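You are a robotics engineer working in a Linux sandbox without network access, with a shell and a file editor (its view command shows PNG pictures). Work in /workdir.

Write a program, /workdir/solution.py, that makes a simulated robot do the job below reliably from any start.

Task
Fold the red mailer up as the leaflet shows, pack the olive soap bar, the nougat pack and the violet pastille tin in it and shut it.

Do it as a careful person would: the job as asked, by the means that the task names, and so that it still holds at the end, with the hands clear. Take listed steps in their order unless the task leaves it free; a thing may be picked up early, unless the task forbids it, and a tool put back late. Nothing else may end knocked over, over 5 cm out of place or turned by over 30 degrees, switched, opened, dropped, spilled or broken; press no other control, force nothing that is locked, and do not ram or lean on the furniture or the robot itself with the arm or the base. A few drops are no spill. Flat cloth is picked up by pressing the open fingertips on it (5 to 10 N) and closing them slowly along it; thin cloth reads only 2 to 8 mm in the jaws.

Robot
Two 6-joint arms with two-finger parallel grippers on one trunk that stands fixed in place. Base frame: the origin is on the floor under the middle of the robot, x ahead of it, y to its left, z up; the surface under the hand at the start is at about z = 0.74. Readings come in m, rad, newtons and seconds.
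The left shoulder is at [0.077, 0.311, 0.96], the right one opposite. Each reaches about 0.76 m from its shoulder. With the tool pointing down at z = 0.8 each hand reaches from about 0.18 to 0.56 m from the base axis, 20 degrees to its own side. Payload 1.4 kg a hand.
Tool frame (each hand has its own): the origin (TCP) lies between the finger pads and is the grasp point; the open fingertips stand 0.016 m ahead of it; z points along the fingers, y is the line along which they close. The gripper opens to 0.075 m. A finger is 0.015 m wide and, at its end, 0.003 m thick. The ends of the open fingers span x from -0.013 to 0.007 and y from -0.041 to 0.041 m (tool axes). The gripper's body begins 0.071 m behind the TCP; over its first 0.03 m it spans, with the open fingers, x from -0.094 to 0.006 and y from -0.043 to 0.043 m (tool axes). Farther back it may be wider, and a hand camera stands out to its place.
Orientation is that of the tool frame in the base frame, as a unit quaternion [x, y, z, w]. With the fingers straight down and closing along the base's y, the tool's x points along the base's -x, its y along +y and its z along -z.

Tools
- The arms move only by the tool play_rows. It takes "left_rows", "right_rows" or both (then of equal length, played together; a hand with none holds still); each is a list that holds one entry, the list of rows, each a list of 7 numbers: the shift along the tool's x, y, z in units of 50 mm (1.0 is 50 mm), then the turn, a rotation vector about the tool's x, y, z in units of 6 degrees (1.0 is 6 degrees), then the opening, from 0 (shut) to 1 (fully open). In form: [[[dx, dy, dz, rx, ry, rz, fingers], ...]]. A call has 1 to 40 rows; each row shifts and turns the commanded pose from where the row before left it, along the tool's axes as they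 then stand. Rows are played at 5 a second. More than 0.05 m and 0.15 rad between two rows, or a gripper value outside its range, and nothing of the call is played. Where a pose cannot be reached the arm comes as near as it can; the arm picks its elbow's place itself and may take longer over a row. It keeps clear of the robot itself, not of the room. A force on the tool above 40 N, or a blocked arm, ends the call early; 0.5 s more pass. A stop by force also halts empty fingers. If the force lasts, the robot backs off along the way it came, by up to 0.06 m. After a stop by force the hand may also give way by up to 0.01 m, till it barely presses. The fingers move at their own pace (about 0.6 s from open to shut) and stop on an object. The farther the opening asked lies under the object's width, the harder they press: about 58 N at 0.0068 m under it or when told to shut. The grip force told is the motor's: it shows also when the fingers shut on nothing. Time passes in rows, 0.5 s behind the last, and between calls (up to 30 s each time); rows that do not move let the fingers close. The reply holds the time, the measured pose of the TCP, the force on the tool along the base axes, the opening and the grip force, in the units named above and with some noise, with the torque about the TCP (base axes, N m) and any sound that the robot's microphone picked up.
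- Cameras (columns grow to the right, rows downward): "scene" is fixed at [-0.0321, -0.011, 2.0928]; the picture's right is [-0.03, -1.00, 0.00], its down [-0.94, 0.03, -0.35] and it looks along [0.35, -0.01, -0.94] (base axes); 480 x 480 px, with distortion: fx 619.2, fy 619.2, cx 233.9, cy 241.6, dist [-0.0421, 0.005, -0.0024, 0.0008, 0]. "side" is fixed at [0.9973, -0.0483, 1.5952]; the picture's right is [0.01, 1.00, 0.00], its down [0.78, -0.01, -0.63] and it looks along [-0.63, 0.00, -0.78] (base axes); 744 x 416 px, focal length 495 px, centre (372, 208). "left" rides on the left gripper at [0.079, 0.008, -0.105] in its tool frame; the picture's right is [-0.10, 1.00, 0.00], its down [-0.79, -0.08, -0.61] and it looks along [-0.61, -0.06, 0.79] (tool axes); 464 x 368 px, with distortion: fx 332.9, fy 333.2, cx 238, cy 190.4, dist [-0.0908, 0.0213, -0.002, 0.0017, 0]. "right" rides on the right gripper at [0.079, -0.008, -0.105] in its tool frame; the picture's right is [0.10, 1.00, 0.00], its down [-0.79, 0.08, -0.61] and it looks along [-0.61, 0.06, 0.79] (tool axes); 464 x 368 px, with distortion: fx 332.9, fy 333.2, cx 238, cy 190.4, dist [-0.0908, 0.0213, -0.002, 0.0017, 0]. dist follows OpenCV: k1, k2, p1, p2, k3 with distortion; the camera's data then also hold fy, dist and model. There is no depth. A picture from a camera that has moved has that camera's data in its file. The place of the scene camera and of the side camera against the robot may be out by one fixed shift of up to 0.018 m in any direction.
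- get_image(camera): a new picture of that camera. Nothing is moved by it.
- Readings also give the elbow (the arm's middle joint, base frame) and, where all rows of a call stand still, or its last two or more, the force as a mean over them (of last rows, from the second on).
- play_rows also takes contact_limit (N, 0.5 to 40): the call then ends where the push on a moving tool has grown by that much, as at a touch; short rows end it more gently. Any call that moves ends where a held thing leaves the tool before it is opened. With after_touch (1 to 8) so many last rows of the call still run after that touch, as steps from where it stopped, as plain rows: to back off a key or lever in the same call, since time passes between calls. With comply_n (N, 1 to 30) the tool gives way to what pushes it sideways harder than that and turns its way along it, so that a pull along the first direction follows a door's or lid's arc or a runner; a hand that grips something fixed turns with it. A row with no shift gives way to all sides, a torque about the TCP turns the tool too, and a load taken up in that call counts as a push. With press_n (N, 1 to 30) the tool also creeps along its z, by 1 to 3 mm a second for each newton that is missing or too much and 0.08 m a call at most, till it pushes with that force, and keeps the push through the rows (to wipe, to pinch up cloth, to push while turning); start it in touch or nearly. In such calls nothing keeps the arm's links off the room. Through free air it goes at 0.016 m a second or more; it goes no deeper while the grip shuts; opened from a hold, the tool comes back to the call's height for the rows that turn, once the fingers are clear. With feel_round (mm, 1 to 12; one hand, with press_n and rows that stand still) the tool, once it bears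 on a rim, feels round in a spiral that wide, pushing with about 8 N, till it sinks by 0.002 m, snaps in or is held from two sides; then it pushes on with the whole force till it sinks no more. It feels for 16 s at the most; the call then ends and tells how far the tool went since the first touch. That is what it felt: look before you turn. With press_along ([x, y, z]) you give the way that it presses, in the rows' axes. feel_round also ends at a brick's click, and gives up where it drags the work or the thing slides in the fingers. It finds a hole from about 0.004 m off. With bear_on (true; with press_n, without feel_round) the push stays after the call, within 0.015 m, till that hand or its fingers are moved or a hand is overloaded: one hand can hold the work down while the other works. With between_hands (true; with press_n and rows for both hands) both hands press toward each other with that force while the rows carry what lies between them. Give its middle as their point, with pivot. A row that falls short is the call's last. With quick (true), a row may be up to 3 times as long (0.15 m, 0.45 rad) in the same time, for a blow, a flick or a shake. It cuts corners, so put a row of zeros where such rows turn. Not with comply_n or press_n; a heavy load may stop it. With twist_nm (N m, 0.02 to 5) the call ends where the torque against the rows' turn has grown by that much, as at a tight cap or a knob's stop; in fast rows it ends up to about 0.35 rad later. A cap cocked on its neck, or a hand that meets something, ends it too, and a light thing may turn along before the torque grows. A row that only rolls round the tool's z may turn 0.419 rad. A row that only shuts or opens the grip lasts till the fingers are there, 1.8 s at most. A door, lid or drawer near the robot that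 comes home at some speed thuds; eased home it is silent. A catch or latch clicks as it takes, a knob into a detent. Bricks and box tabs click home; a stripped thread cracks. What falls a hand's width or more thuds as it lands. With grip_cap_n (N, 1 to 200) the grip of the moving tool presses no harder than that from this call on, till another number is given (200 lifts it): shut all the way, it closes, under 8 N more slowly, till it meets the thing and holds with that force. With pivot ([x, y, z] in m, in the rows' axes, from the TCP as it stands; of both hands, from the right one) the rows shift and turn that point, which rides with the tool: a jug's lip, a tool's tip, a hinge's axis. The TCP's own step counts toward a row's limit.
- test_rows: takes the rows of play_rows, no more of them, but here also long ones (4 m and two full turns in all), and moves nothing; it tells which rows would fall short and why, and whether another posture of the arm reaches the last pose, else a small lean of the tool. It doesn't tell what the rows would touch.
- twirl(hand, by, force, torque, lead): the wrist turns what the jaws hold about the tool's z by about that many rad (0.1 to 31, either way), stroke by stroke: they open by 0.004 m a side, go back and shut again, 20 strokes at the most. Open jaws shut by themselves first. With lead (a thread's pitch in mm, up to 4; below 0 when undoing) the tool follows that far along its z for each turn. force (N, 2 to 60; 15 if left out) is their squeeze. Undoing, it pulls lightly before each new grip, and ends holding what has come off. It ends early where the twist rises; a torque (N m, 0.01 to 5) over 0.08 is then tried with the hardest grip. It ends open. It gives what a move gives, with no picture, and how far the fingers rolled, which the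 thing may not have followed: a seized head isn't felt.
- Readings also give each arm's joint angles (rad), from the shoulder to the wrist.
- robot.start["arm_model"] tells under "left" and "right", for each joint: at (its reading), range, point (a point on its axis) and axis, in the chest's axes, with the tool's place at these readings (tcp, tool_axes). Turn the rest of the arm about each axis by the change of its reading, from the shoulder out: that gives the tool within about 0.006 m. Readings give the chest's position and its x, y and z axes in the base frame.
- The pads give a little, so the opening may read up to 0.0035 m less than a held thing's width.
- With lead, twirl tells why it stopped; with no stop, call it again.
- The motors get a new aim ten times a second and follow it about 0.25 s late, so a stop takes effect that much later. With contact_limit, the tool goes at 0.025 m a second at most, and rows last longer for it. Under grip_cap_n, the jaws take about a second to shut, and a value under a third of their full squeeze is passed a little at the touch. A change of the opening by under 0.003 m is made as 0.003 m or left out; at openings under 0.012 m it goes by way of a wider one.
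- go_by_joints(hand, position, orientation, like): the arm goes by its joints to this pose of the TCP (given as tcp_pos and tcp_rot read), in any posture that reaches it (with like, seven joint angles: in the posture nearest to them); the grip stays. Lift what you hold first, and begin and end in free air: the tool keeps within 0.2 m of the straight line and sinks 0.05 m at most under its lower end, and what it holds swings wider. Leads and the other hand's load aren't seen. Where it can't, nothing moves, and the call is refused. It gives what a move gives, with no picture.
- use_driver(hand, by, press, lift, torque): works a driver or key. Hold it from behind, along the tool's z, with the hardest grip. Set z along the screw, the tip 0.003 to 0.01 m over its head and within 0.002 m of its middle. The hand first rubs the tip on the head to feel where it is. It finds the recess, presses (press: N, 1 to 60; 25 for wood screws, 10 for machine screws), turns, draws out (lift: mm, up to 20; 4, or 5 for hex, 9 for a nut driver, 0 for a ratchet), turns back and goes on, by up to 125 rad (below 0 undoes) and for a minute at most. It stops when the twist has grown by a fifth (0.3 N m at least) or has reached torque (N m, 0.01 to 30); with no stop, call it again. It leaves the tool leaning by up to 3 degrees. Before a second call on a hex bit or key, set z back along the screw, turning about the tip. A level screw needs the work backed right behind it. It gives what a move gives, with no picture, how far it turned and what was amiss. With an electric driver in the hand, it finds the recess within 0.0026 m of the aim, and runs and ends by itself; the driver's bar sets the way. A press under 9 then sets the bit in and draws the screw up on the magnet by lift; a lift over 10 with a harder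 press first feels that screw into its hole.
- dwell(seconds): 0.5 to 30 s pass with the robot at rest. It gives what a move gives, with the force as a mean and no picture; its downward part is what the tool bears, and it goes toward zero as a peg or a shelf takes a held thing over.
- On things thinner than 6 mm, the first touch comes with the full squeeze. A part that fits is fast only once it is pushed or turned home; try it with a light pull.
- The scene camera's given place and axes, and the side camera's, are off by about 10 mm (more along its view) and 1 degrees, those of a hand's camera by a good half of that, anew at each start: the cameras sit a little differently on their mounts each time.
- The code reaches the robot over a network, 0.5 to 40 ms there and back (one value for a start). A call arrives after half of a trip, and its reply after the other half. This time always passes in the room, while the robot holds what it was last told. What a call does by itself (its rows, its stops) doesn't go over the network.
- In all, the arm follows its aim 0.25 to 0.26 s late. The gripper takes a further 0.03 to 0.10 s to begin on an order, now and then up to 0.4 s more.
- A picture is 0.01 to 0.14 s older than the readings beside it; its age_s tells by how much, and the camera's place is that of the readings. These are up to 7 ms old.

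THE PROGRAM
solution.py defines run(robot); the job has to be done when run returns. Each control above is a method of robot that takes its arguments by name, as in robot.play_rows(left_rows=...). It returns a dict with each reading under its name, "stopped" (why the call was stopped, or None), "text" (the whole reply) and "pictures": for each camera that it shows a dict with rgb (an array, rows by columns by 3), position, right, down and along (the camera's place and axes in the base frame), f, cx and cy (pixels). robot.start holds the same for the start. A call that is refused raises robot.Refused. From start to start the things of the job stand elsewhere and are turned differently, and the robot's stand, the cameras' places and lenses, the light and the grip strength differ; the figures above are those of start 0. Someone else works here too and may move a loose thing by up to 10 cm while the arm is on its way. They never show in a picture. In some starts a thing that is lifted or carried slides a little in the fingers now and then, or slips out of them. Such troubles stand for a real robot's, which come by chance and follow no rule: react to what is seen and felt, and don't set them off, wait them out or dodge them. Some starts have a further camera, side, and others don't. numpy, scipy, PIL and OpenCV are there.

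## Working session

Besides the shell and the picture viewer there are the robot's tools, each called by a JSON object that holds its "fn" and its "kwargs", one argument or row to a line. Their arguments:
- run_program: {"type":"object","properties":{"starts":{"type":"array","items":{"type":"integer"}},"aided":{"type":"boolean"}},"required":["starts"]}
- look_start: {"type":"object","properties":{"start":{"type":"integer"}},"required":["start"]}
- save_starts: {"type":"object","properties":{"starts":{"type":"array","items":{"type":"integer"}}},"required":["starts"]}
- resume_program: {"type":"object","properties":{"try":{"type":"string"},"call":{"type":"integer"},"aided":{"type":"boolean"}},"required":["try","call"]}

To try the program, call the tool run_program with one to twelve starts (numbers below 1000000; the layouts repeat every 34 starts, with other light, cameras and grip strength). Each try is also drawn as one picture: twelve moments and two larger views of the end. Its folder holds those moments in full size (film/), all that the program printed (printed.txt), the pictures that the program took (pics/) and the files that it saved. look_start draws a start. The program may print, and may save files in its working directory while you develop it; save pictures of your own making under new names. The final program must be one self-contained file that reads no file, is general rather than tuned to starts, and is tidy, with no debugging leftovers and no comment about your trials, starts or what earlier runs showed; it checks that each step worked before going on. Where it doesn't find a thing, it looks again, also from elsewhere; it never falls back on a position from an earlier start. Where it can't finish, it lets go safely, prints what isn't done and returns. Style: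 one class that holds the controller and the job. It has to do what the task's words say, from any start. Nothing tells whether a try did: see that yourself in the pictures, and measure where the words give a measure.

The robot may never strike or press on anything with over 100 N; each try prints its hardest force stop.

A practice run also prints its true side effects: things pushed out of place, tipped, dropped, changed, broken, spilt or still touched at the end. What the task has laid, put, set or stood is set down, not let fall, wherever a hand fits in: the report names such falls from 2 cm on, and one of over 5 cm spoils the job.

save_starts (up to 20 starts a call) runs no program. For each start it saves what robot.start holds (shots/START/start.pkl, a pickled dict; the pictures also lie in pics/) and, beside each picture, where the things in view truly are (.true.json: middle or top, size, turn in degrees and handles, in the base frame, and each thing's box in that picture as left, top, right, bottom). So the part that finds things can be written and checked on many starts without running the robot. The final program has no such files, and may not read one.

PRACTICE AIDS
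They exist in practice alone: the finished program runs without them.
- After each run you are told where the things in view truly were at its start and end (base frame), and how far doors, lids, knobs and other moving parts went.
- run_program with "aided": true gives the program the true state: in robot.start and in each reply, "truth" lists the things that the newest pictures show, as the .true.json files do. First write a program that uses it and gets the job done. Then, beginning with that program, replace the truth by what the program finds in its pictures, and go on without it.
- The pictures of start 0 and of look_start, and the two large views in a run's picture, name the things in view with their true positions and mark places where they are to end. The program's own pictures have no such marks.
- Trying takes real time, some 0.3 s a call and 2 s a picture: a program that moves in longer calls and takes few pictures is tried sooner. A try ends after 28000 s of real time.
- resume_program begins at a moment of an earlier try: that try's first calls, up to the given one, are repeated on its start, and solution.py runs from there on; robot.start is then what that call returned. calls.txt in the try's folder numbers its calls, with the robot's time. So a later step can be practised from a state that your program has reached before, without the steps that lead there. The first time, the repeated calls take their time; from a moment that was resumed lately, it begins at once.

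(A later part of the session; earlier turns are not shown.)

View /workdir/tmp/m.png

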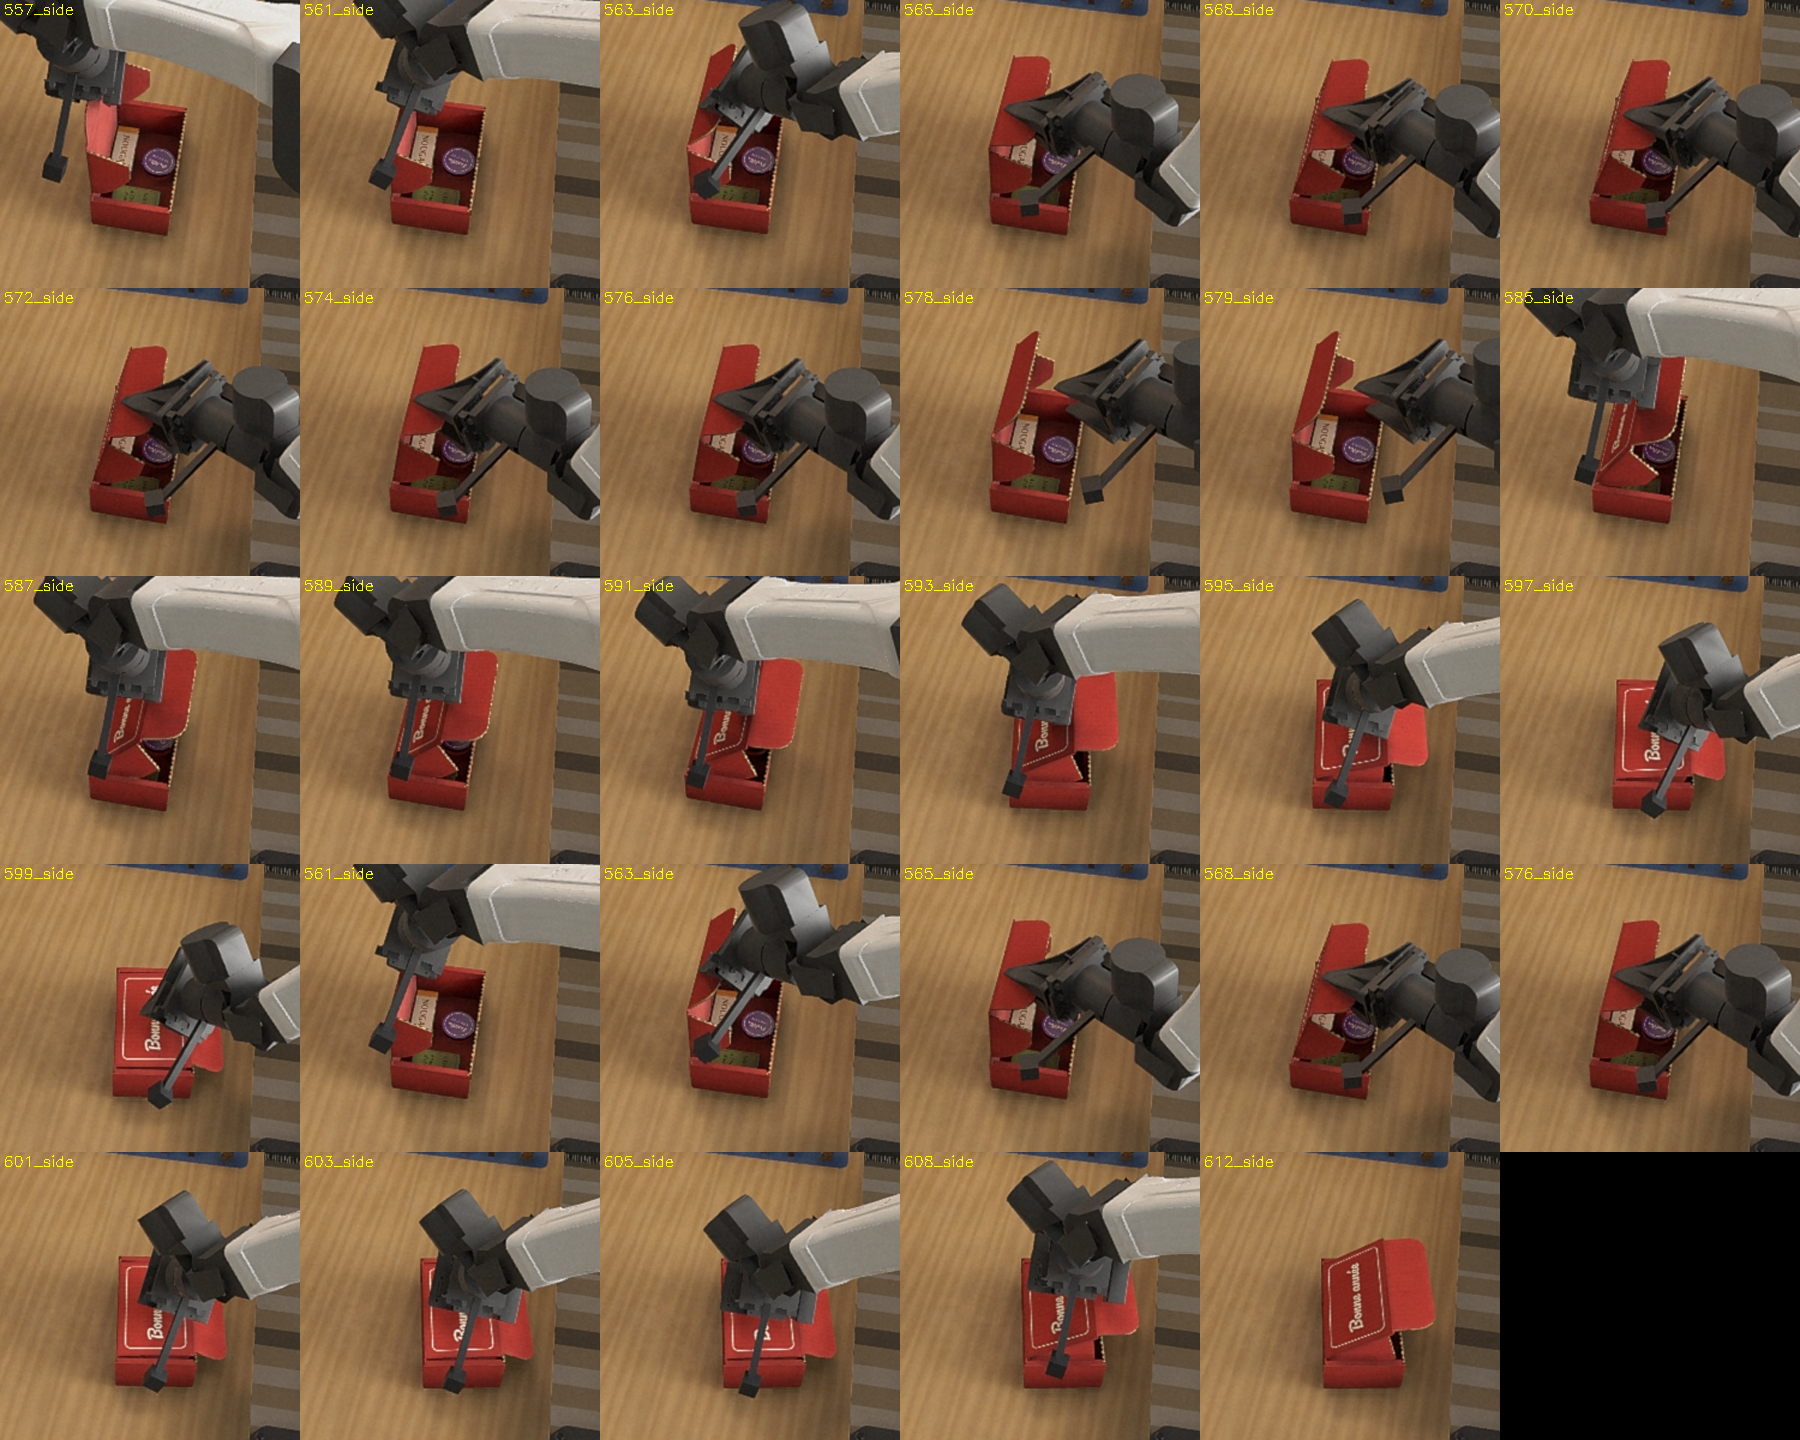

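```bash
cd /workdir; cat src/00_head.py src/10_arm.py
```

```text
"""Folds the red mailer as its leaflet shows, packs the three goods into it and shuts it.

Places on the mailer are given in its own frame: a runs from the middle of the floor toward the lid, b to the left,
z up from the table. Angles are in degrees unless they are joint angles.
"""
import itertools
import re

import cv2
import numpy as np
from scipy.ndimage import distance_transform_edt, map_coordinates
from scipy.optimize import least_squares
from scipy.spatial.transform import Rotation

TABLE = 0.74
CARD = 0.003
SIDE = {'left': 1.0, 'right': -1.0}
OTHER = {'left': 'right', 'right': 'left'}

# The arm: joint ranges, link masses (kg), the motors' stiffness (N m per rad), and how far each joint gives under load
# unseen by its motor (rad per N m).
JOINT_LOW = np.array([-2.583, -1.536, 0.035, -1.536, 0.035, -2.059])
JOINT_HIGH = np.array([3.019, 2.059, 3.054, 1.536, 3.107, 2.059])
LINK_MASS = np.array([1.2, 1.0, 0.4, 0.8])
JOINT_STIFFNESS = np.array([55.0, 78.0, 54.0, 14.0, 11.5, 11.5])
JOINT_GIVE = np.radians([0.0, 0.06, 0.1, 0.35, 0.0, 0.0])
TOOL_DOWN = np.diag([-1.0, 1.0, -1.0])
TIP = np.array([0.001, 0.0, 0.016])
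WRIST_TO_TIP = np.array([0.044, 0.0, 0.1663]) + TIP
JAW = 0.075
FREE = np.zeros(3)
UP = np.array([0.0, 0.0, 1.0])


def turn(axis, degrees):
    """Rotation matrix about an axis, given as 'x', 'y', 'z' or a unit vector."""
    axis = np.eye(3)['xyz'.index(axis)] if isinstance(axis, str) else np.asarray(axis, float)
    return cv2.Rodrigues(axis * np.radians(degrees))[0]


def about(axis, angles):
    """Rotation matrices about axis 0, 1 or 2, one for each of the angles (rad)."""
    i, j = (axis + 1) % 3, (axis + 2) % 3
    matrices = np.zeros((*np.shape(angles), 3, 3))
    matrices[..., axis, axis] = 1
    matrices[..., i, i] = matrices[..., j, j] = np.cos(angles)
    matrices[..., j, i] = np.sin(angles)
    matrices[..., i, j] = -matrices[..., j, i]
    return matrices


def spin(vector):
    """Rotation matrix of a rotation vector."""
    return cv2.Rodrigues(np.asarray(vector, float))[0]


def spin_of(matrix):
    """Rotation vector of a rotation matrix."""
    return Rotation.from_matrix(matrix).as_rotvec()


def wrap(degrees, period=360.0):
    return (degrees + period / 2) % period - period / 2


def cutting_pattern():
    """Each panel's parent, the way (a, b) it points from its crease, the crease's place and its outline, in metres."""
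    def whole(half):
        return half + [(a, -b) for a, b in reversed(half) if b]

    notch = [(-106.6, 0), (-108.3, 6), (-112.6, 9.6), (-117.2, 10.5)]
    panels = {
        'floor': (None, (-1, 0), -54, whole([(-54, 93.3), (54, 93.3)])),
        'front': ('floor', (-1, 0), 54, whole(notch + [(-117.2, 90), (-54, 90)])),
        'back': ('floor', (1, 0), 54, whole([(54, 90), (117, 90)])),
        'lid': ('back', (1, 0), 117, whole([(117, 82), (221.6, 82)])),
        'flap': ('lid', (1, 0), 221.6,
                 whole([(221.6, 77.7), (259, 77.7), (270, 74.2), (277.3, 65.6), (279.5, 56.4)])),
    }
    ear = [(56.8, 90), (56.8, 136), (61, 140.1), (99.3, 140.1), (113.6, 114.8), (115.2, 90)]
    halves = {
        'front ear': ('front', 90, [(-a, b) for a, b in ear]),
        'back ear': ('back', 90, ear),
        'outer': ('floor', 93.3, [(-55.8, 93.3), (-55.8, 157.5), (55.8, 157.5), (55.8, 93.3)]),
        'top': ('{} outer', 156.3, [(-51.8, 156.3), (-51.6, 163), (51.6, 163), (51.8, 156.3)]),
        'inner': ('{} top', 163, [(-51.6, 163), (-48.5, 223.8), (48.5, 223.8), (51.6, 163)]),
        'wing': ('lid', 82, [(118.3, 82), (119.7, 90), (124.8, 101), (134, 113.2), (148, 125.8), (164.2, 136.3),
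                             (197, 136.3), (216, 82)]),
    }
    for (side, sign), (name, (parent, crease, outline)) in itertools.product(SIDE.items(), halves.items()):
        panels[f'{side} {name}'] = (parent.format(side), (0, sign), crease, [(a, sign * b) for a, b in outline])
    return {name: (parent, np.array([*way, 0.0]), crease / 1000, np.array([(a, b, 0.0) for a, b in outline]) / 1000)
            for name, (parent, way, crease, outline) in panels.items()}


PANELS = cutting_pattern()


class Unfinished(Exception):
    """A step of the job could not be made to work."""


class MailerJob:
    def __init__(self, robot):
        self.robot = robot
        self.reading = robot.start
        self.offset = {hand: np.zeros(6) for hand in SIDE}
        self.base = {hand: (np.zeros(3), np.eye(3)) for hand in SIDE}
        self.sent = {hand: self.read_pose(hand) for hand in SIDE}
        self.trim = {hand: np.zeros(3) for hand in SIDE}
        self.goal = {hand: (*self.pose(hand), self.width(hand) / JAW, FREE) for hand in SIDE}
        self.sounds = []
        self.mount = {}
        for name, picture in robot.start['pictures'].items():
            place, axes = self.stated_pose(picture)
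            tip, tool = self.read_pose(name) if name in SIDE else (np.zeros(3), np.eye(3))
            self.mount[name] = (tool.T @ (place - tip), tool.T @ axes)
        self.fixed = [name for name in self.mount if name not in SIDE]
        self.box = np.zeros(3)
        self.fold = dict.fromkeys(PANELS, 0.0)
        self.rim = self.rim_points()
        self.clutter = np.zeros((0, 3))
        self.chance = np.random.default_rng(0)

    # ------------------------------------------------------------------ the arms' geometry

    @staticmethod
    def forward(hand, joints):
        """Fingertip, tool axes and the places of shoulder, elbow and both wrist joints at these joint angles."""
        s, joints = SIDE[hand], np.moveaxis(joints, -1, 0)
        axes = about(2, -s * joints[0])
        shoulder = np.array([0.06, 0.3 * s, 0.96]) + axes @ [0.02, 0, 0]
        axes = axes @ about(1, joints[1])
        elbow = shoulder + axes @ [0, 0, 0.264]
        axes = axes @ about(1, joints[2] - np.pi / 2)
        knuckle = elbow + axes @ [0.245, 0, 0.06]
        axes = axes @ about(1, joints[3] - np.pi / 2)
        wrist = knuckle + axes @ [0, 0, -0.074]
        axes = axes @ about(0, s * (joints[4] - np.pi / 2)) @ about(2, s * joints[5]) @ TOOL_DOWN
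        return wrist + axes @ WRIST_TO_TIP, axes, np.stack([shoulder, elbow, knuckle, wrist], axis=-2)

    @staticmethod
    def inverse(hand, tip, axes):
        """Joint angles for a pose, and what is left of the arm's stretch (m; below zero: out of reach)."""
        s = SIDE[hand]
        wrist = tip - axes @ WRIST_TO_TIP - [0.06, 0.3 * s, 0.96]
        swing = np.arctan2(wrist[1], wrist[0])
        rest = spin([0, 0, -swing]) @ axes @ TOOL_DOWN
        pitch = np.arctan2(rest[0, 2], rest[2, 2])
        lean = -np.arcsin(np.clip(rest[1, 2], -1, 1))
        roll = np.arctan2(rest[1, 0], rest[1, 1])
        out = np.hypot(wrist[0], wrist[1]) - 0.02 + 0.074 * np.sin(pitch)
        up = wrist[2] + 0.074 * np.cos(pitch)
        upper, lower, span = 0.264, np.hypot(0.245, 0.06), np.hypot(out, up)
        bend = np.arccos(np.clip((span ** 2 - upper ** 2 - lower ** 2) / (2 * upper * lower), -1, 1))
        lift = np.arctan2(out, up) - np.arctan2(lower * np.sin(bend), upper + lower * np.cos(bend))
        elbow = bend + np.arctan2(0.06, 0.245)
        joints = np.array([-s * swing, lift, elbow, pitch + np.pi - lift - elbow, np.pi / 2 + s * lean, s * roll])
        return joints, upper + lower - span

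    def sag(self, hand, joints):
        """How far the links hang beyond their motors under their own weight."""
        _, axes, chain = self.forward(hand, joints)
        centres = np.vstack([(chain[:-1] + chain[1:]) / 2, chain[3] + axes @ [0.01, 0, 0.06]])
        outward = spin([0, 0, -SIDE[hand] * joints[0]])[:, 0]
        torque = [9.81 * LINK_MASS[i:] @ ((centres[i:] - chain[i]) @ outward) for i in range(3)]
        return JOINT_GIVE * [0, *torque, 0, 0]

    def read_joints(self, hand):
        return np.delete(self.reading[f'{hand}_joint angles'], 2)

    def read_pose(self, hand):
        """The fingertip's pose as the motors tell it."""
        return self.forward(hand, self.read_joints(hand))[:2]

    def true_pose(self, hand, joints):
        """The fingertip's true pose at these angles of the motors."""
        tip, axes, _ = self.forward(hand, joints + self.offset[hand] + self.sag(hand, joints))
        shift, tilt = self.base[hand]
        return shift + tilt @ tip, tilt @ axes

    def pose(self, hand):
        return self.true_pose(hand, self.read_joints(hand))

    def motor_joints(self, hand, tip, axes):
        """The motors' angles that bring the fingertip truly to a pose, and the least room (rad) to any limit."""
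        shift, tilt = self.base[hand]
        joints, stretch = self.inverse(hand, tilt.T @ (tip - shift), tilt.T @ axes)
        joints = joints - self.offset[hand] - self.sag(hand, joints)
        elbow_room = joints[2] - np.arctan2(0.06, 0.245) - 0.2 if stretch > 0 else -0.2 + 10 * stretch
        return joints, min((joints - JOINT_LOW).min(), (JOINT_HIGH - joints).min(), elbow_room)

    # ------------------------------------------------------------------ moving

    def take(self, reply):
        if 'left_tcp_pos' in reply:
            self.reading = reply
        self.sounds += re.findall(r'(?im)^.*(?:click|thud).*$', reply['text'])
        return reply

    def force(self, hand):
        return np.array(self.reading[f'{hand}_ft_force'])

    def width(self, hand):
        return self.reading[f'{hand}_grip_width']

    def wait(self, seconds):
        self.take(self.robot.dwell(seconds=seconds))

    def command(self, hand, tip, axes, force):
        """The pose to ask of the soft motors so that the fingertip truly comes to this one and pushes with a force."""
        joints = self.motor_joints(hand, tip + self.trim[hand], axes)[0]
        if np.any(force):
            tip = self.forward(hand, joints)[0]
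            torque = np.array([(self.forward(hand, joints + 1e-5 * unit)[0] - tip) @ force for unit in np.eye(6)]) / 1e-5
            joints = joints + torque * (1 / JOINT_STIFFNESS + JOINT_GIVE)
        return self.forward(hand, joints)[:2]

    def play(self, paths, **options):
        """Plays a list of poses (tip, axes, opening, force) for each hand, one a row. False if it ended early."""
        began = {hand: self.goal[hand][0] for hand in SIDE}
        rows, sent = {hand: [] for hand in paths}, {hand: [] for hand in paths}
        for index in range(max(map(len, paths.values()))):
            steps = {}
            for hand, path in paths.items():
                self.goal[hand] = tip, axes, _, force = (*path[min(index, len(path) - 1)], FREE)[:4]
                (was_tip, was_axes), (tip, axes) = self.sent[hand], self.command(hand, tip, axes, force)
                steps[hand] = (was_axes, was_tip - was_axes @ TIP,
                               was_axes.T @ (tip - axes @ TIP - was_tip + was_axes @ TIP), spin_of(was_axes.T @ axes))
                self.sent[hand] = (tip, axes)
            parts = 1 + int(max(max(np.linalg.norm(shift) / 0.048, np.linalg.norm(rotation) / 0.145)
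                                for _, _, shift, rotation in steps.values()))
            for (hand, (axes, centre, shift, rotation)), part in itertools.product(steps.items(), range(parts)):
                rows[hand].append([*(spin(-rotation * part / parts) @ shift / parts / 0.05).tolist(),
                                   *(np.degrees(rotation) / parts / 6).tolist(), float(np.clip(self.goal[hand][2], 0, 1))])
                turned = axes @ spin(rotation * (part + 1) / parts)
                sent[hand].append((centre + axes @ shift * (part + 1) / parts + turned @ TIP, turned))
        for first in range(0, len(rows[hand]), 40):
            reply = self.take(self.robot.play_rows(**{f'{hand}_rows': [rows[hand][first:first + 40]] for hand in rows},
                                                   **options))
            short = re.search(r'out of reach.*?row (\d+)', reply['text'])
            if reply['stopped']:
                self.sent = {hand: self.read_pose(hand) for hand in SIDE}
            elif short:
                self.sent.update({hand: sent[hand][first + int(short[1]) - 1] for hand in rows})
            else:
                continue
            # A hand that was only holding takes up its push again; one that was on its way stays where it is.
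            for hand in SIDE:
                if np.linalg.norm(self.goal[hand][0] - began[hand]) > 0.001 or not self.goal[hand][3].any():
                    self.goal[hand] = (*self.pose(hand), self.goal[hand][2], FREE)
                elif len(paths) > 1 or hand not in paths:
                    self.play({hand: [self.goal[hand]]})
            return False
        return True

    def line(self, hand, way, step=0.02, swing=6.0):
        """Poses along straight lines through the way's poses; None, or a part left out, keeps what was."""
        tip, axes, opening, force = self.goal[hand]
        path = []
        for pose in way:
            to_tip, to_axes, to_opening, to_force = (
                old if new is None else new for old, new in itertools.zip_longest((tip, axes, opening, force), pose))
            rotation = spin_of(axes.T @ to_axes)
            count = int(np.ceil(max(np.linalg.norm(to_tip - tip) / step, np.linalg.norm(to_force - force) / 4,
                                    np.degrees(np.linalg.norm(rotation)) / swing, 1) - 1e-6))
            path += [(tip + (to_tip - tip) * t, axes @ spin(rotation * t), opening + (to_opening - opening) * t,
                      force + (to_force - force) * t) for t in np.arange(1, count + 1) / count]
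            tip, axes, opening, force = np.array(to_tip, float), to_axes, to_opening, np.array(to_force, float)
        return path

    def move(self, hand, *way, step=0.02, **options):
        return self.play({hand: self.line(hand, way, step)}, **options)

    def shift(self, hand, by, step=0.02):
        """Eases off any force and moves the hand straight."""
        return self.move(hand, (None, None, None, FREE), (self.goal[hand][0] + by,), step=step)

    def grip(self, hand, opening, **options):
        tip, axes, _, force = self.goal[hand]
        return self.play({hand: [(tip, axes, opening, force)] * 2}, **options)

    def settle(self, hand, within=0.0012):
        """In free air: trims the command till the hand has truly come to its goal."""
        for _ in range(4):
            miss = self.goal[hand][0] - self.pose(hand)[0]
            if np.linalg.norm(miss) < within:
                return True
            if np.linalg.norm(miss) > 0.014:
                self.sent[hand], self.trim[hand] = self.read_pose(hand), FREE
            else:
                self.trim[hand] = np.clip(self.trim[hand] + miss, -0.012, 0.012)
            self.play({hand: [self.goal[hand]]})
        return np.linalg.norm(self.goal[hand][0] - self.pose(hand)[0]) < 0.005

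    def catch_up(self, hand, way, most=8.0):
        """Under load: pushes harder along a way till the hand is at its goal. Gives what it still lags by."""
        for _ in range(3):
            lag, force = (self.goal[hand][0] - self.pose(hand)[0]) @ way, self.goal[hand][3]
            if abs(lag) < 0.003 or (force @ way) * np.sign(lag) >= most:
                break
            self.move(hand, (None, None, None, force + way * np.clip(180 * lag, -3, 3)))
        return (self.goal[hand][0] - self.pose(hand)[0]) @ way

    def aim(self, yaw=0.0, pitch=0.0, roll=0.0):
        """Tool axes as lean gives them, in the mailer's frame."""
        return self.lean(yaw + self.box[2], pitch, roll)
```

```bash
cd /workdir; cat src/15_hand.py src/17_route.py src/40_fold.py
```

```text
    # ------------------------------------------------------------------ the hand's shape

    @staticmethod
    def finger_points(opening):
        """Points on both fingers, in tool axes from between the tips."""
        back = np.arange(0, 0.0661, 0.003)
        wide = np.interp(back, [0, 0.03, 0.048, 0.06, 0.066], [0.015, 0.036, 0.055, 0.075, 0.098])
        thick = np.interp(back, [0, 0.025, 0.05, 0.066], [0.0025, 0.007, 0.014, 0.021])
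        return np.array([(0.005 - w * i, side * (opening * JAW / 2 + t * j), -s)
                         for s, w, t in zip(back, wide, thick) for i in np.linspace(0, 1, 5) for j in (0, 1)
                         for side in (-1, 1)])

    @staticmethod
    def body_points():
        """Points on the gripper's body, the wrist and the camera's arm, in tool axes from between the tips."""
        block = itertools.product(np.linspace(-0.095, 0.005, 7), np.linspace(-0.043, 0.043, 6), (-0.075, -0.1, -0.117))
        ring = [(np.cos(t), np.sin(t)) for t in np.arange(8) * np.pi / 4]
        wrist = [(-0.045 + 0.033 * c, 0.033 * s, -z) for c, s in ring for z in (0.135, 0.16, 0.185, 0.21)]
        arm = [(x, 0.02 * c, -0.135 + 0.02 * s) for c, s in ring for x in (0.0, 0.025, 0.05, 0.075, 0.1)]
        return np.array([*block, *wrist, *arm])


    # ------------------------------------------------------------------ finding a way

    def free_space(self):
        """A function that tells how far points are from the mailer, the other things, the table and the trunk."""
        cell, corner, shape = 0.008, np.array([0.0, -0.72, TABLE]), (110, 180, 44)
        points = [self.clutter]
        for name, (axes, origin) in self.frames().items():
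            rim = self.rim[name][0]
            points.append(np.linspace(rim, rim.mean(axis=0), 12).reshape(-1, 3) @ axes.T + origin)
        cells = np.round((np.vstack(points) - corner) / cell).astype(int)
        free = np.ones(shape, bool)
        free[tuple(np.clip(cells, 0, np.array(shape) - 1).T)] = False
        free[:, :, 0] = free[:21, 36:145, 10:17] = False
        distance = distance_transform_edt(free, sampling=cell).astype('f')

        def lookup(points):
            cells = np.clip(np.round((points - corner) / cell).astype(int), 0, np.array(shape) - 1)
            return distance[cells[..., 0], cells[..., 1], cells[..., 2]] + np.minimum(points[..., 2] - TABLE, 0)

        return lookup

    def bulk(self, hand, joints):
        """Centres and radii of the balls by which the robot keeps its arms apart."""
        tip, axes, chain = self.forward(hand, joints)
        on_hand = np.array([(-0.045, 0, -0.13), (-0.045, 0, -0.09), (-0.08, 0, -0.09), (-0.01, 0, -0.09), (0.04, 0, -0.13),
                            (0.08, 0, -0.125), (-0.02, 0, -0.045), (0, 0, -0.01)])
        on_arm = np.array([(0, 1, 0, 0), (0, 0.6, 0.4, 0), (0, 0.3, 0.7, 0), (0, 0, 1, 0), (0, 0, 0, 1)])
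        centres = np.concatenate([on_arm @ chain, tip[..., None, :] + on_hand @ np.swapaxes(axes, -1, -2)], axis=-2)
        return centres, np.array([40, 40, 40, 68, 68, 53, 53, 30, 30, 18, 18, 22, 16]) / 1000

    def clearance(self, hand, joints, opening, space):
        """How far the arm keeps from everything at each set of the motors' angles, limits of the joints included."""
        shift, tilt = self.base[hand]
        tip, axes, chain = self.forward(hand, joints + self.offset[hand])
        shell = np.vstack([self.finger_points(opening)[::13], self.body_points()[::3]])
        points = (tip[..., None, :] + shell @ np.swapaxes(axes, -1, -2)) @ tilt.T + shift
        links = np.array([(0, 0.5, 0.5, 0), (0, 0.25, 0.75, 0), (0, 0, 1, 0), (0, 0, 0, 1)]) @ chain @ tilt.T + shift
        mine, radii = self.bulk(hand, joints)
        other = self.bulk(OTHER[hand], self.inverse(OTHER[hand], *self.sent[OTHER[hand]])[0])[0]
        apart = np.linalg.norm(mine[..., None, :] - other, axis=-1) - radii[:, None] - radii
        folded = np.linalg.norm(mine[..., 5:, None, :] - np.linspace(chain[..., 0, :], chain[..., 1, :], 4, axis=-2)[
            ..., None, :, :], axis=-1) - radii[5:, None] - 0.04
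        room = np.minimum(joints - JOINT_LOW - [0, 0, 0.4, 0, 0, 0], JOINT_HIGH - joints).min(axis=-1)
        return np.min([space(points).min(axis=-1), space(links).min(axis=-1) - 0.04, apart.min(axis=(-1, -2)),
                       folded.min(axis=(-1, -2)), 0.015 + room / 3], axis=0)

    def route(self, hand, end, margin=0.04):
        """Poses along a smooth way through the joints to a pose, bent so that it keeps clear of everything."""
        first, last = (self.motor_joints(hand, *pose[:2])[0] for pose in (self.goal[hand], end))
        space, opening = self.free_space(), max(self.goal[hand][2], end[2])
        t = np.linspace(0, 1, 31)[:, None]
        bows = np.sin(np.pi * t * [1, 2, 3]) / [1, 2, 3]

        def judge(bends):
            ways = first + t * (last - first) + bows @ bends
            steps = np.linalg.norm(np.gradient(ways, axis=-2) * [1, 1, 1, 0.5, 0.4, 0.2], axis=-1)
            clear = self.clearance(hand, ways, opening, space)
            return ways, (steps + 400 * (steps + 0.02) * np.maximum(1 - clear / margin, 0) ** 3).sum(axis=-1), clear

        way, cost, clear = judge(np.zeros((3, 6)))
        wanted = np.minimum(min(clear[0], clear[-1]) - 0.004 + 0.3 * np.minimum(t, 1 - t)[:, 0], 0.7 * margin)
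        for spread in (0.25, 0.45, 0.7):
            if (clear >= wanted).all():
                break
            mean = np.zeros((3, 6))
            for _ in range(7):
                trials = np.vstack([mean + spread * self.chance.normal(size=(79, 3, 6)), [mean]])
                ways, costs, clears = judge(trials)
                best = np.argsort(costs)[:10]
                mean, spread = trials[best].mean(axis=0), 0.02 + trials[best].std(axis=0)
                if costs[best[0]] < cost:
                    way, cost, clear = ways[best[0]], costs[best[0]], clears[best[0]]
        if clear.min() < min(0.008, clear[0] - 0.005, clear[-1] - 0.005):
            raise Unfinished(f'the {hand} hand finds no clear way')
        poses = [self.true_pose(hand, joints) for joints in way]
        pace = np.cumsum([0] + [max(np.linalg.norm(b[0] - a[0]) / np.clip(gap, 0.02, 0.04),
                                    np.linalg.norm(spin_of(a[1].T @ b[1])) / 0.13, 1e-6)
                                for a, b, gap in zip(poses, poses[1:], clear)])
        marks = np.linspace(0, pace[-1], int(pace[-1]) + 2)[1:]
        return [(*self.true_pose(hand, joints), end[2], FREE)
                for joints in np.array([np.interp(marks, pace, column) for column in way.T]).T]

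    def travel(self, hand, pose, approach=FREE):
        """Goes by a clear way to where the approach begins, and from there straight on to a pose."""
        for _ in range(3):
            path = self.route(hand, (pose[0] - approach, *pose[1:]))
            if self.play({hand: path + [(tip, *pose[1:3]) for tip in np.linspace(
                    pose[0] - approach, pose[0], 2 + int(np.linalg.norm(approach) / 0.02))]}):
                return
        raise Unfinished(f'the {hand} hand does not get to its place')

    def park(self, *hands):
        for hand in hands:
            place = np.array([0.25, 0.44 * SIDE[hand], 0.97])
            if np.linalg.norm(self.goal[hand][0] - place) > 0.001:
                self.travel(hand, (place, TOOL_DOWN, self.goal[hand][2]))

    # ------------------------------------------------------------------ strokes

    def crease(self, panel, angle):
        """A panel's rotation and shift, as frames gives them, were it folded to this angle."""
        return self.frames(fold={**self.fold, panel: angle})[panel]

    @staticmethod
    def between(keys, steps):
        """Values from key to key, no step in any column larger than the one given for it."""
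        keys = np.array(keys, float)
        values = [keys[0]] if len(keys) == 1 else []
        for key, following in zip(keys, keys[1:]):
            count = int(np.ceil((np.abs(following - key) / steps).max() - 1e-6))
            values += list(np.linspace(key, following, max(count, 1) + 1)[1:])
        return values

    def stroke(self, panel, edge, yaw, *keys, lift=0.0):
        """Poses in which the pad of the outer finger takes a panel round by a point (a, b) of its edge.

        The tool's yaw is about the one given. Each key gives: the panel's angle, how far the fingertip's leading
        corner reaches past the edge, the push toward the crease, the jaws' opening, and the tool's skew against
        the edge, its pitch, and its roll toward the crease."""
        inward = -PANELS[panel][1]
        sense = inward @ turn('z', yaw)[:, 1]
        path = []
        for angle, bite, push, opening, skew, pitch, roll in self.between(keys, [4, 0.005, 3, 0.15, 7.5, 7.5, 7.5]):
            frame, origin = self.crease(panel, angle)
            axes = self.aim(yaw + sense * skew, pitch, sense * roll)
            corner = origin + frame @ [*edge, 0] + bite * self.aim(yaw, 0, sense * roll)[:, 2]
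            across = axes[:, 1] * np.sign(axes[:, 1] @ frame @ (inward + UP))
            path.append((corner + 0.01 * axes[:, 0] + opening * JAW / 2 * across, axes, opening,
                         frame @ (push * inward + lift * UP)))
        return path

    def touch(self, panel, fold, spot, axes, opening=0.0, finger=0):
        """The pose in which the fingers touch a panel from outside at a spot (a, b), with the creases as in fold.

        With open jaws, finger is the side (tool y) of the one that touches."""
        fold = {**self.fold, **fold}
        family = [panel]
        for name, (parent, *_) in PANELS.items():
            if parent in family and abs(fold[name]) < 15:
                family.append(name)
        outlines = [PANELS[name][3][:, :2].astype('f') for name in family]
        frame, origin = self.frames(fold=fold)[panel]
        points = self.finger_points(0.0)
        points = points[points[:, 1] * finger >= 0] @ axes.T @ frame + [*spot, 0]
        depth = next((point[2] for point in points[np.argsort(-points[:, 2])] if any(
            cv2.pointPolygonTest(outline, point[:2].tolist(), True) > -0.001 for outline in outlines)), 0.0)
        return origin + frame @ [*spot, -depth - CARD / 2] - finger * opening * JAW / 2 * axes[:, 1], axes, opening

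    def shove(self, panel, *keys):
        """Poses in which the shut fingers push a panel round from outside.

        Each key gives: the panel's angle, the spot (a, b) of the pattern that the tips are at, and the tool's yaw,
        pitch and roll."""
        return [self.touch(panel, {panel: angle}, (a, b), self.aim(*lean))
                for angle, a, b, *lean in self.between(keys, [4, 0.012, 0.012, 7, 7, 7])]

    def roll_over(self, side, *keys):
        """Poses in which the inner finger takes a standing side wall's inner half over and down into the box.

        Each key gives: that half's angle from upright, the finger's distance from its crease, the jaws' opening,
        the tool's roll toward the box and the finger's push."""
        s = SIDE[side]
        path = []
        for angle, reach, opening, roll, push in self.between(keys, [6, 0.006, 0.12, 6, 2]):
            fold = {f'{side} outer': 91, f'{side} top': min(angle, 90), f'{side} inner': max(angle - 90, 0)}
            pose = self.touch(f'{side} inner', fold, (0.0, s * (0.163 + reach)), self.aim(0, 33, -s * roll), opening, -s)
            path.append((*pose, push * self.frames(fold={**self.fold, **fold})[f'{side} inner'][0][:, 2]))
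        return path

    def pin(self, hand, a, b, axes, opening=0.0, force=16.0):
        """Presses the fingertips on the card."""
        self.travel(hand, (self.at(a, b, 0.015), axes, opening), -0.025 * UP)
        self.settle(hand, 0.003)
        self.move(hand, (self.at(a, b, CARD),), (None, None, None, -force * UP), step=0.006)

    def get_under(self, hand, panel, edge, yaw, push=5.5):
        """Gets a finger under the edge of a flat panel while the other hand pins the blank.

        The fingertip rocks on the table: one corner lifts the edge by friction, then the other turns in under it.
        Gives the last key of that stroke."""
        holder = OTHER[hand]
        way, crease = PANELS[panel][1:3]
        inward = turn('z', self.box[2]) @ -way
        per_mm = np.degrees(0.001 / (way[:2] @ edge - crease))
        keys = [(0, 0.0015, push, 0.55, 18, -12, 12), (8 * per_mm, 0, push, 0.55, 18, 14, 12),
                (8 * per_mm, 0, push, 0.55, -10, 20, 25), (20 * per_mm, 0, 3, 0.5, -4, 36, 36)]
        tip, axes, opening, _ = self.stroke(panel, edge, yaw, keys[0])[0]
        self.travel(hand, (tip + 0.008 * (UP - inward), axes, opening), -0.03 * UP)
        self.settle(hand)
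        self.move(hand, (tip - 0.008 * inward, None, None, -5 * UP), (tip, None, None, 2 * inward - 5 * UP), step=0.004)
        pressing = self.goal[holder][3][2] * UP
        self.play({hand: self.line(hand, [(None, None, None, push * inward - 4 * UP)]),
                   holder: self.line(holder, [(None, None, None, pressing - push / 3 * inward)])})
        if (tip - self.pose(hand)[0]) @ inward > 0.004:
            self.move(hand, (None, None, None, (push + 2) * inward - 3 * UP))
        path = self.stroke(panel, edge, yaw, *keys)
        downs = np.interp(np.arange(len(path)), [-1, 3, 7, len(path) - 1], [4, 2, 1, 0])
        self.play({hand: [(*pose[:3], pose[3] - down * UP) for pose, down in zip(path, downs)]})
        return keys[-1]

    def carry(self, hand, panel, *keys):
        """Poses in which a hand that pinches a panel moves the mailer.

        Each key gives: the mailer's pose, the floor's tilt, the panel's angle and the push down on the table."""
        frame, origin = self.frames()[panel]
        tip, axes, opening, force = self.goal[hand]
        tip, axes = frame.T @ (tip - origin), frame.T @ axes
        start = (*self.box, self.fold['floor'], self.fold[panel], -force[2])
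        path = []
        for *box, self.fold['floor'], self.fold[panel], press in self.between([start, *keys], [0.012, 0.012, 4, 4, 4, 2]):
            self.box = np.array(box)
            frame, origin = self.frames()[panel]
            path.append((origin + frame @ tip, frame @ axes, opening, -press * UP))
        return path

    def hold(self, hand, b, to=None, pitch=25.0, force=8.0):
        """Pinches the standing front wall from above, slides the mailer to a pose and presses it on the table."""
        frame, origin = self.frames()['front']
        axes = turn('z', self.box[2]) @ turn('y', self.fold['front'] - 90) @ self.lean(-90 * SIDE[hand], pitch)
        tip = origin + frame @ [-0.092, b, 0]
        self.travel(hand, (tip + 0.04 * UP, axes, 0.4), -0.02 * UP)
        self.settle(hand, 0.002)
        self.move(hand, (tip,), (None, None, 0.0), (None,))
        if self.width(hand) < 0.001:
            return False
        to = self.box if to is None else to
        self.play({hand: self.carry(hand, 'front', (*to, 0, 90, 1), (*to, 0, 90, force))})
        return True

    def let_go(self, hand, opening=0.4):
        self.move(hand, (None, None, None, FREE), (None, None, opening), (None,), (self.goal[hand][0] + 0.07 * UP,))

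    def depth_in_blank(self, points):
        """How far inside the flat blank's outline points (a, b) lie."""
        cell, half = 0.002, 150
        shape = np.zeros((2 * half + 1,) * 2, 'u1')
        for _, _, _, outline in PANELS.values():
            cv2.fillPoly(shape, [np.round(outline[:, :2] / cell + half).astype('i')], 1)
        shape = cv2.morphologyEx(shape, cv2.MORPH_CLOSE, np.ones((3, 3), 'u1'))
        return self.sample(cv2.distanceTransform(shape, cv2.DIST_L2, 5), points / cell + half) * cell

    def drag(self, *boxes):
        """Slides the flat blank through these poses, under the fingertips of both hands."""
        boxes = [self.box, *boxes]
        grid = np.array(list(itertools.product(np.arange(-0.1, 0.26, 0.01), np.arange(-0.21, 0.211, 0.01))))
        grid = grid[self.depth_in_blank(grid) > 0.018]
        tracks = np.array([box[:2] + grid @ turn('z', box[2])[:2, :2].T for box in boxes])
        middle = np.mean([box[:2] + turn('z', box[2])[:2, 0] * 0.05 for box in boxes], axis=0)
        spots, leans = {}, {}
        for hand, s in SIDE.items():
            wish = np.array([np.clip(middle[0], 0.36, 0.46), middle[1] + 0.12 * s])
            cost = np.linalg.norm(tracks - wish, axis=2).max(axis=0) + (tracks[..., 0].min(axis=0) < self.edge + 0.02)
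            spots[hand] = np.array([*grid[cost.argmin()], CARD])
            leans[hand] = self.lean(-25 * s, 20, -8 * s)
            self.travel(hand, (self.at(*spots[hand]) + 0.012 * UP, leans[hand], 0.0), -0.03 * UP)
            self.settle(hand, 0.003)
        self.play({hand: self.line(hand, [(self.at(*spots[hand]),), (None, None, None, -5 * UP)], 0.006)
                   for hand in SIDE})
        paths = {hand: [] for hand in SIDE}
        for self.box in self.between(boxes, [0.01, 0.01, 3]):
            for hand, path in paths.items():
                way = self.at(*spots[hand]) - (path or [self.goal[hand]])[-1][0]
                path.append((self.at(*spots[hand]), leans[hand], 0.0, 3.5 * way / (np.linalg.norm(way) + 1e-6) - 5 * UP))
        self.play(paths)
        for _ in range(2):
            lags = {hand: (self.goal[hand][0] - self.pose(hand)[0]) * [1, 1, 0] for hand in SIDE}
            if not 0.006 < max(map(np.linalg.norm, lags.values())) < 0.04:
                break
            self.play({hand: self.line(hand, [(None, None, None, self.goal[hand][3] + 200 * lag)])
                       for hand, lag in lags.items()})
        self.play({hand: self.line(hand, [(None, None, None, FREE), (self.goal[hand][0] + 0.03 * UP,)])
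                   for hand in SIDE})
```

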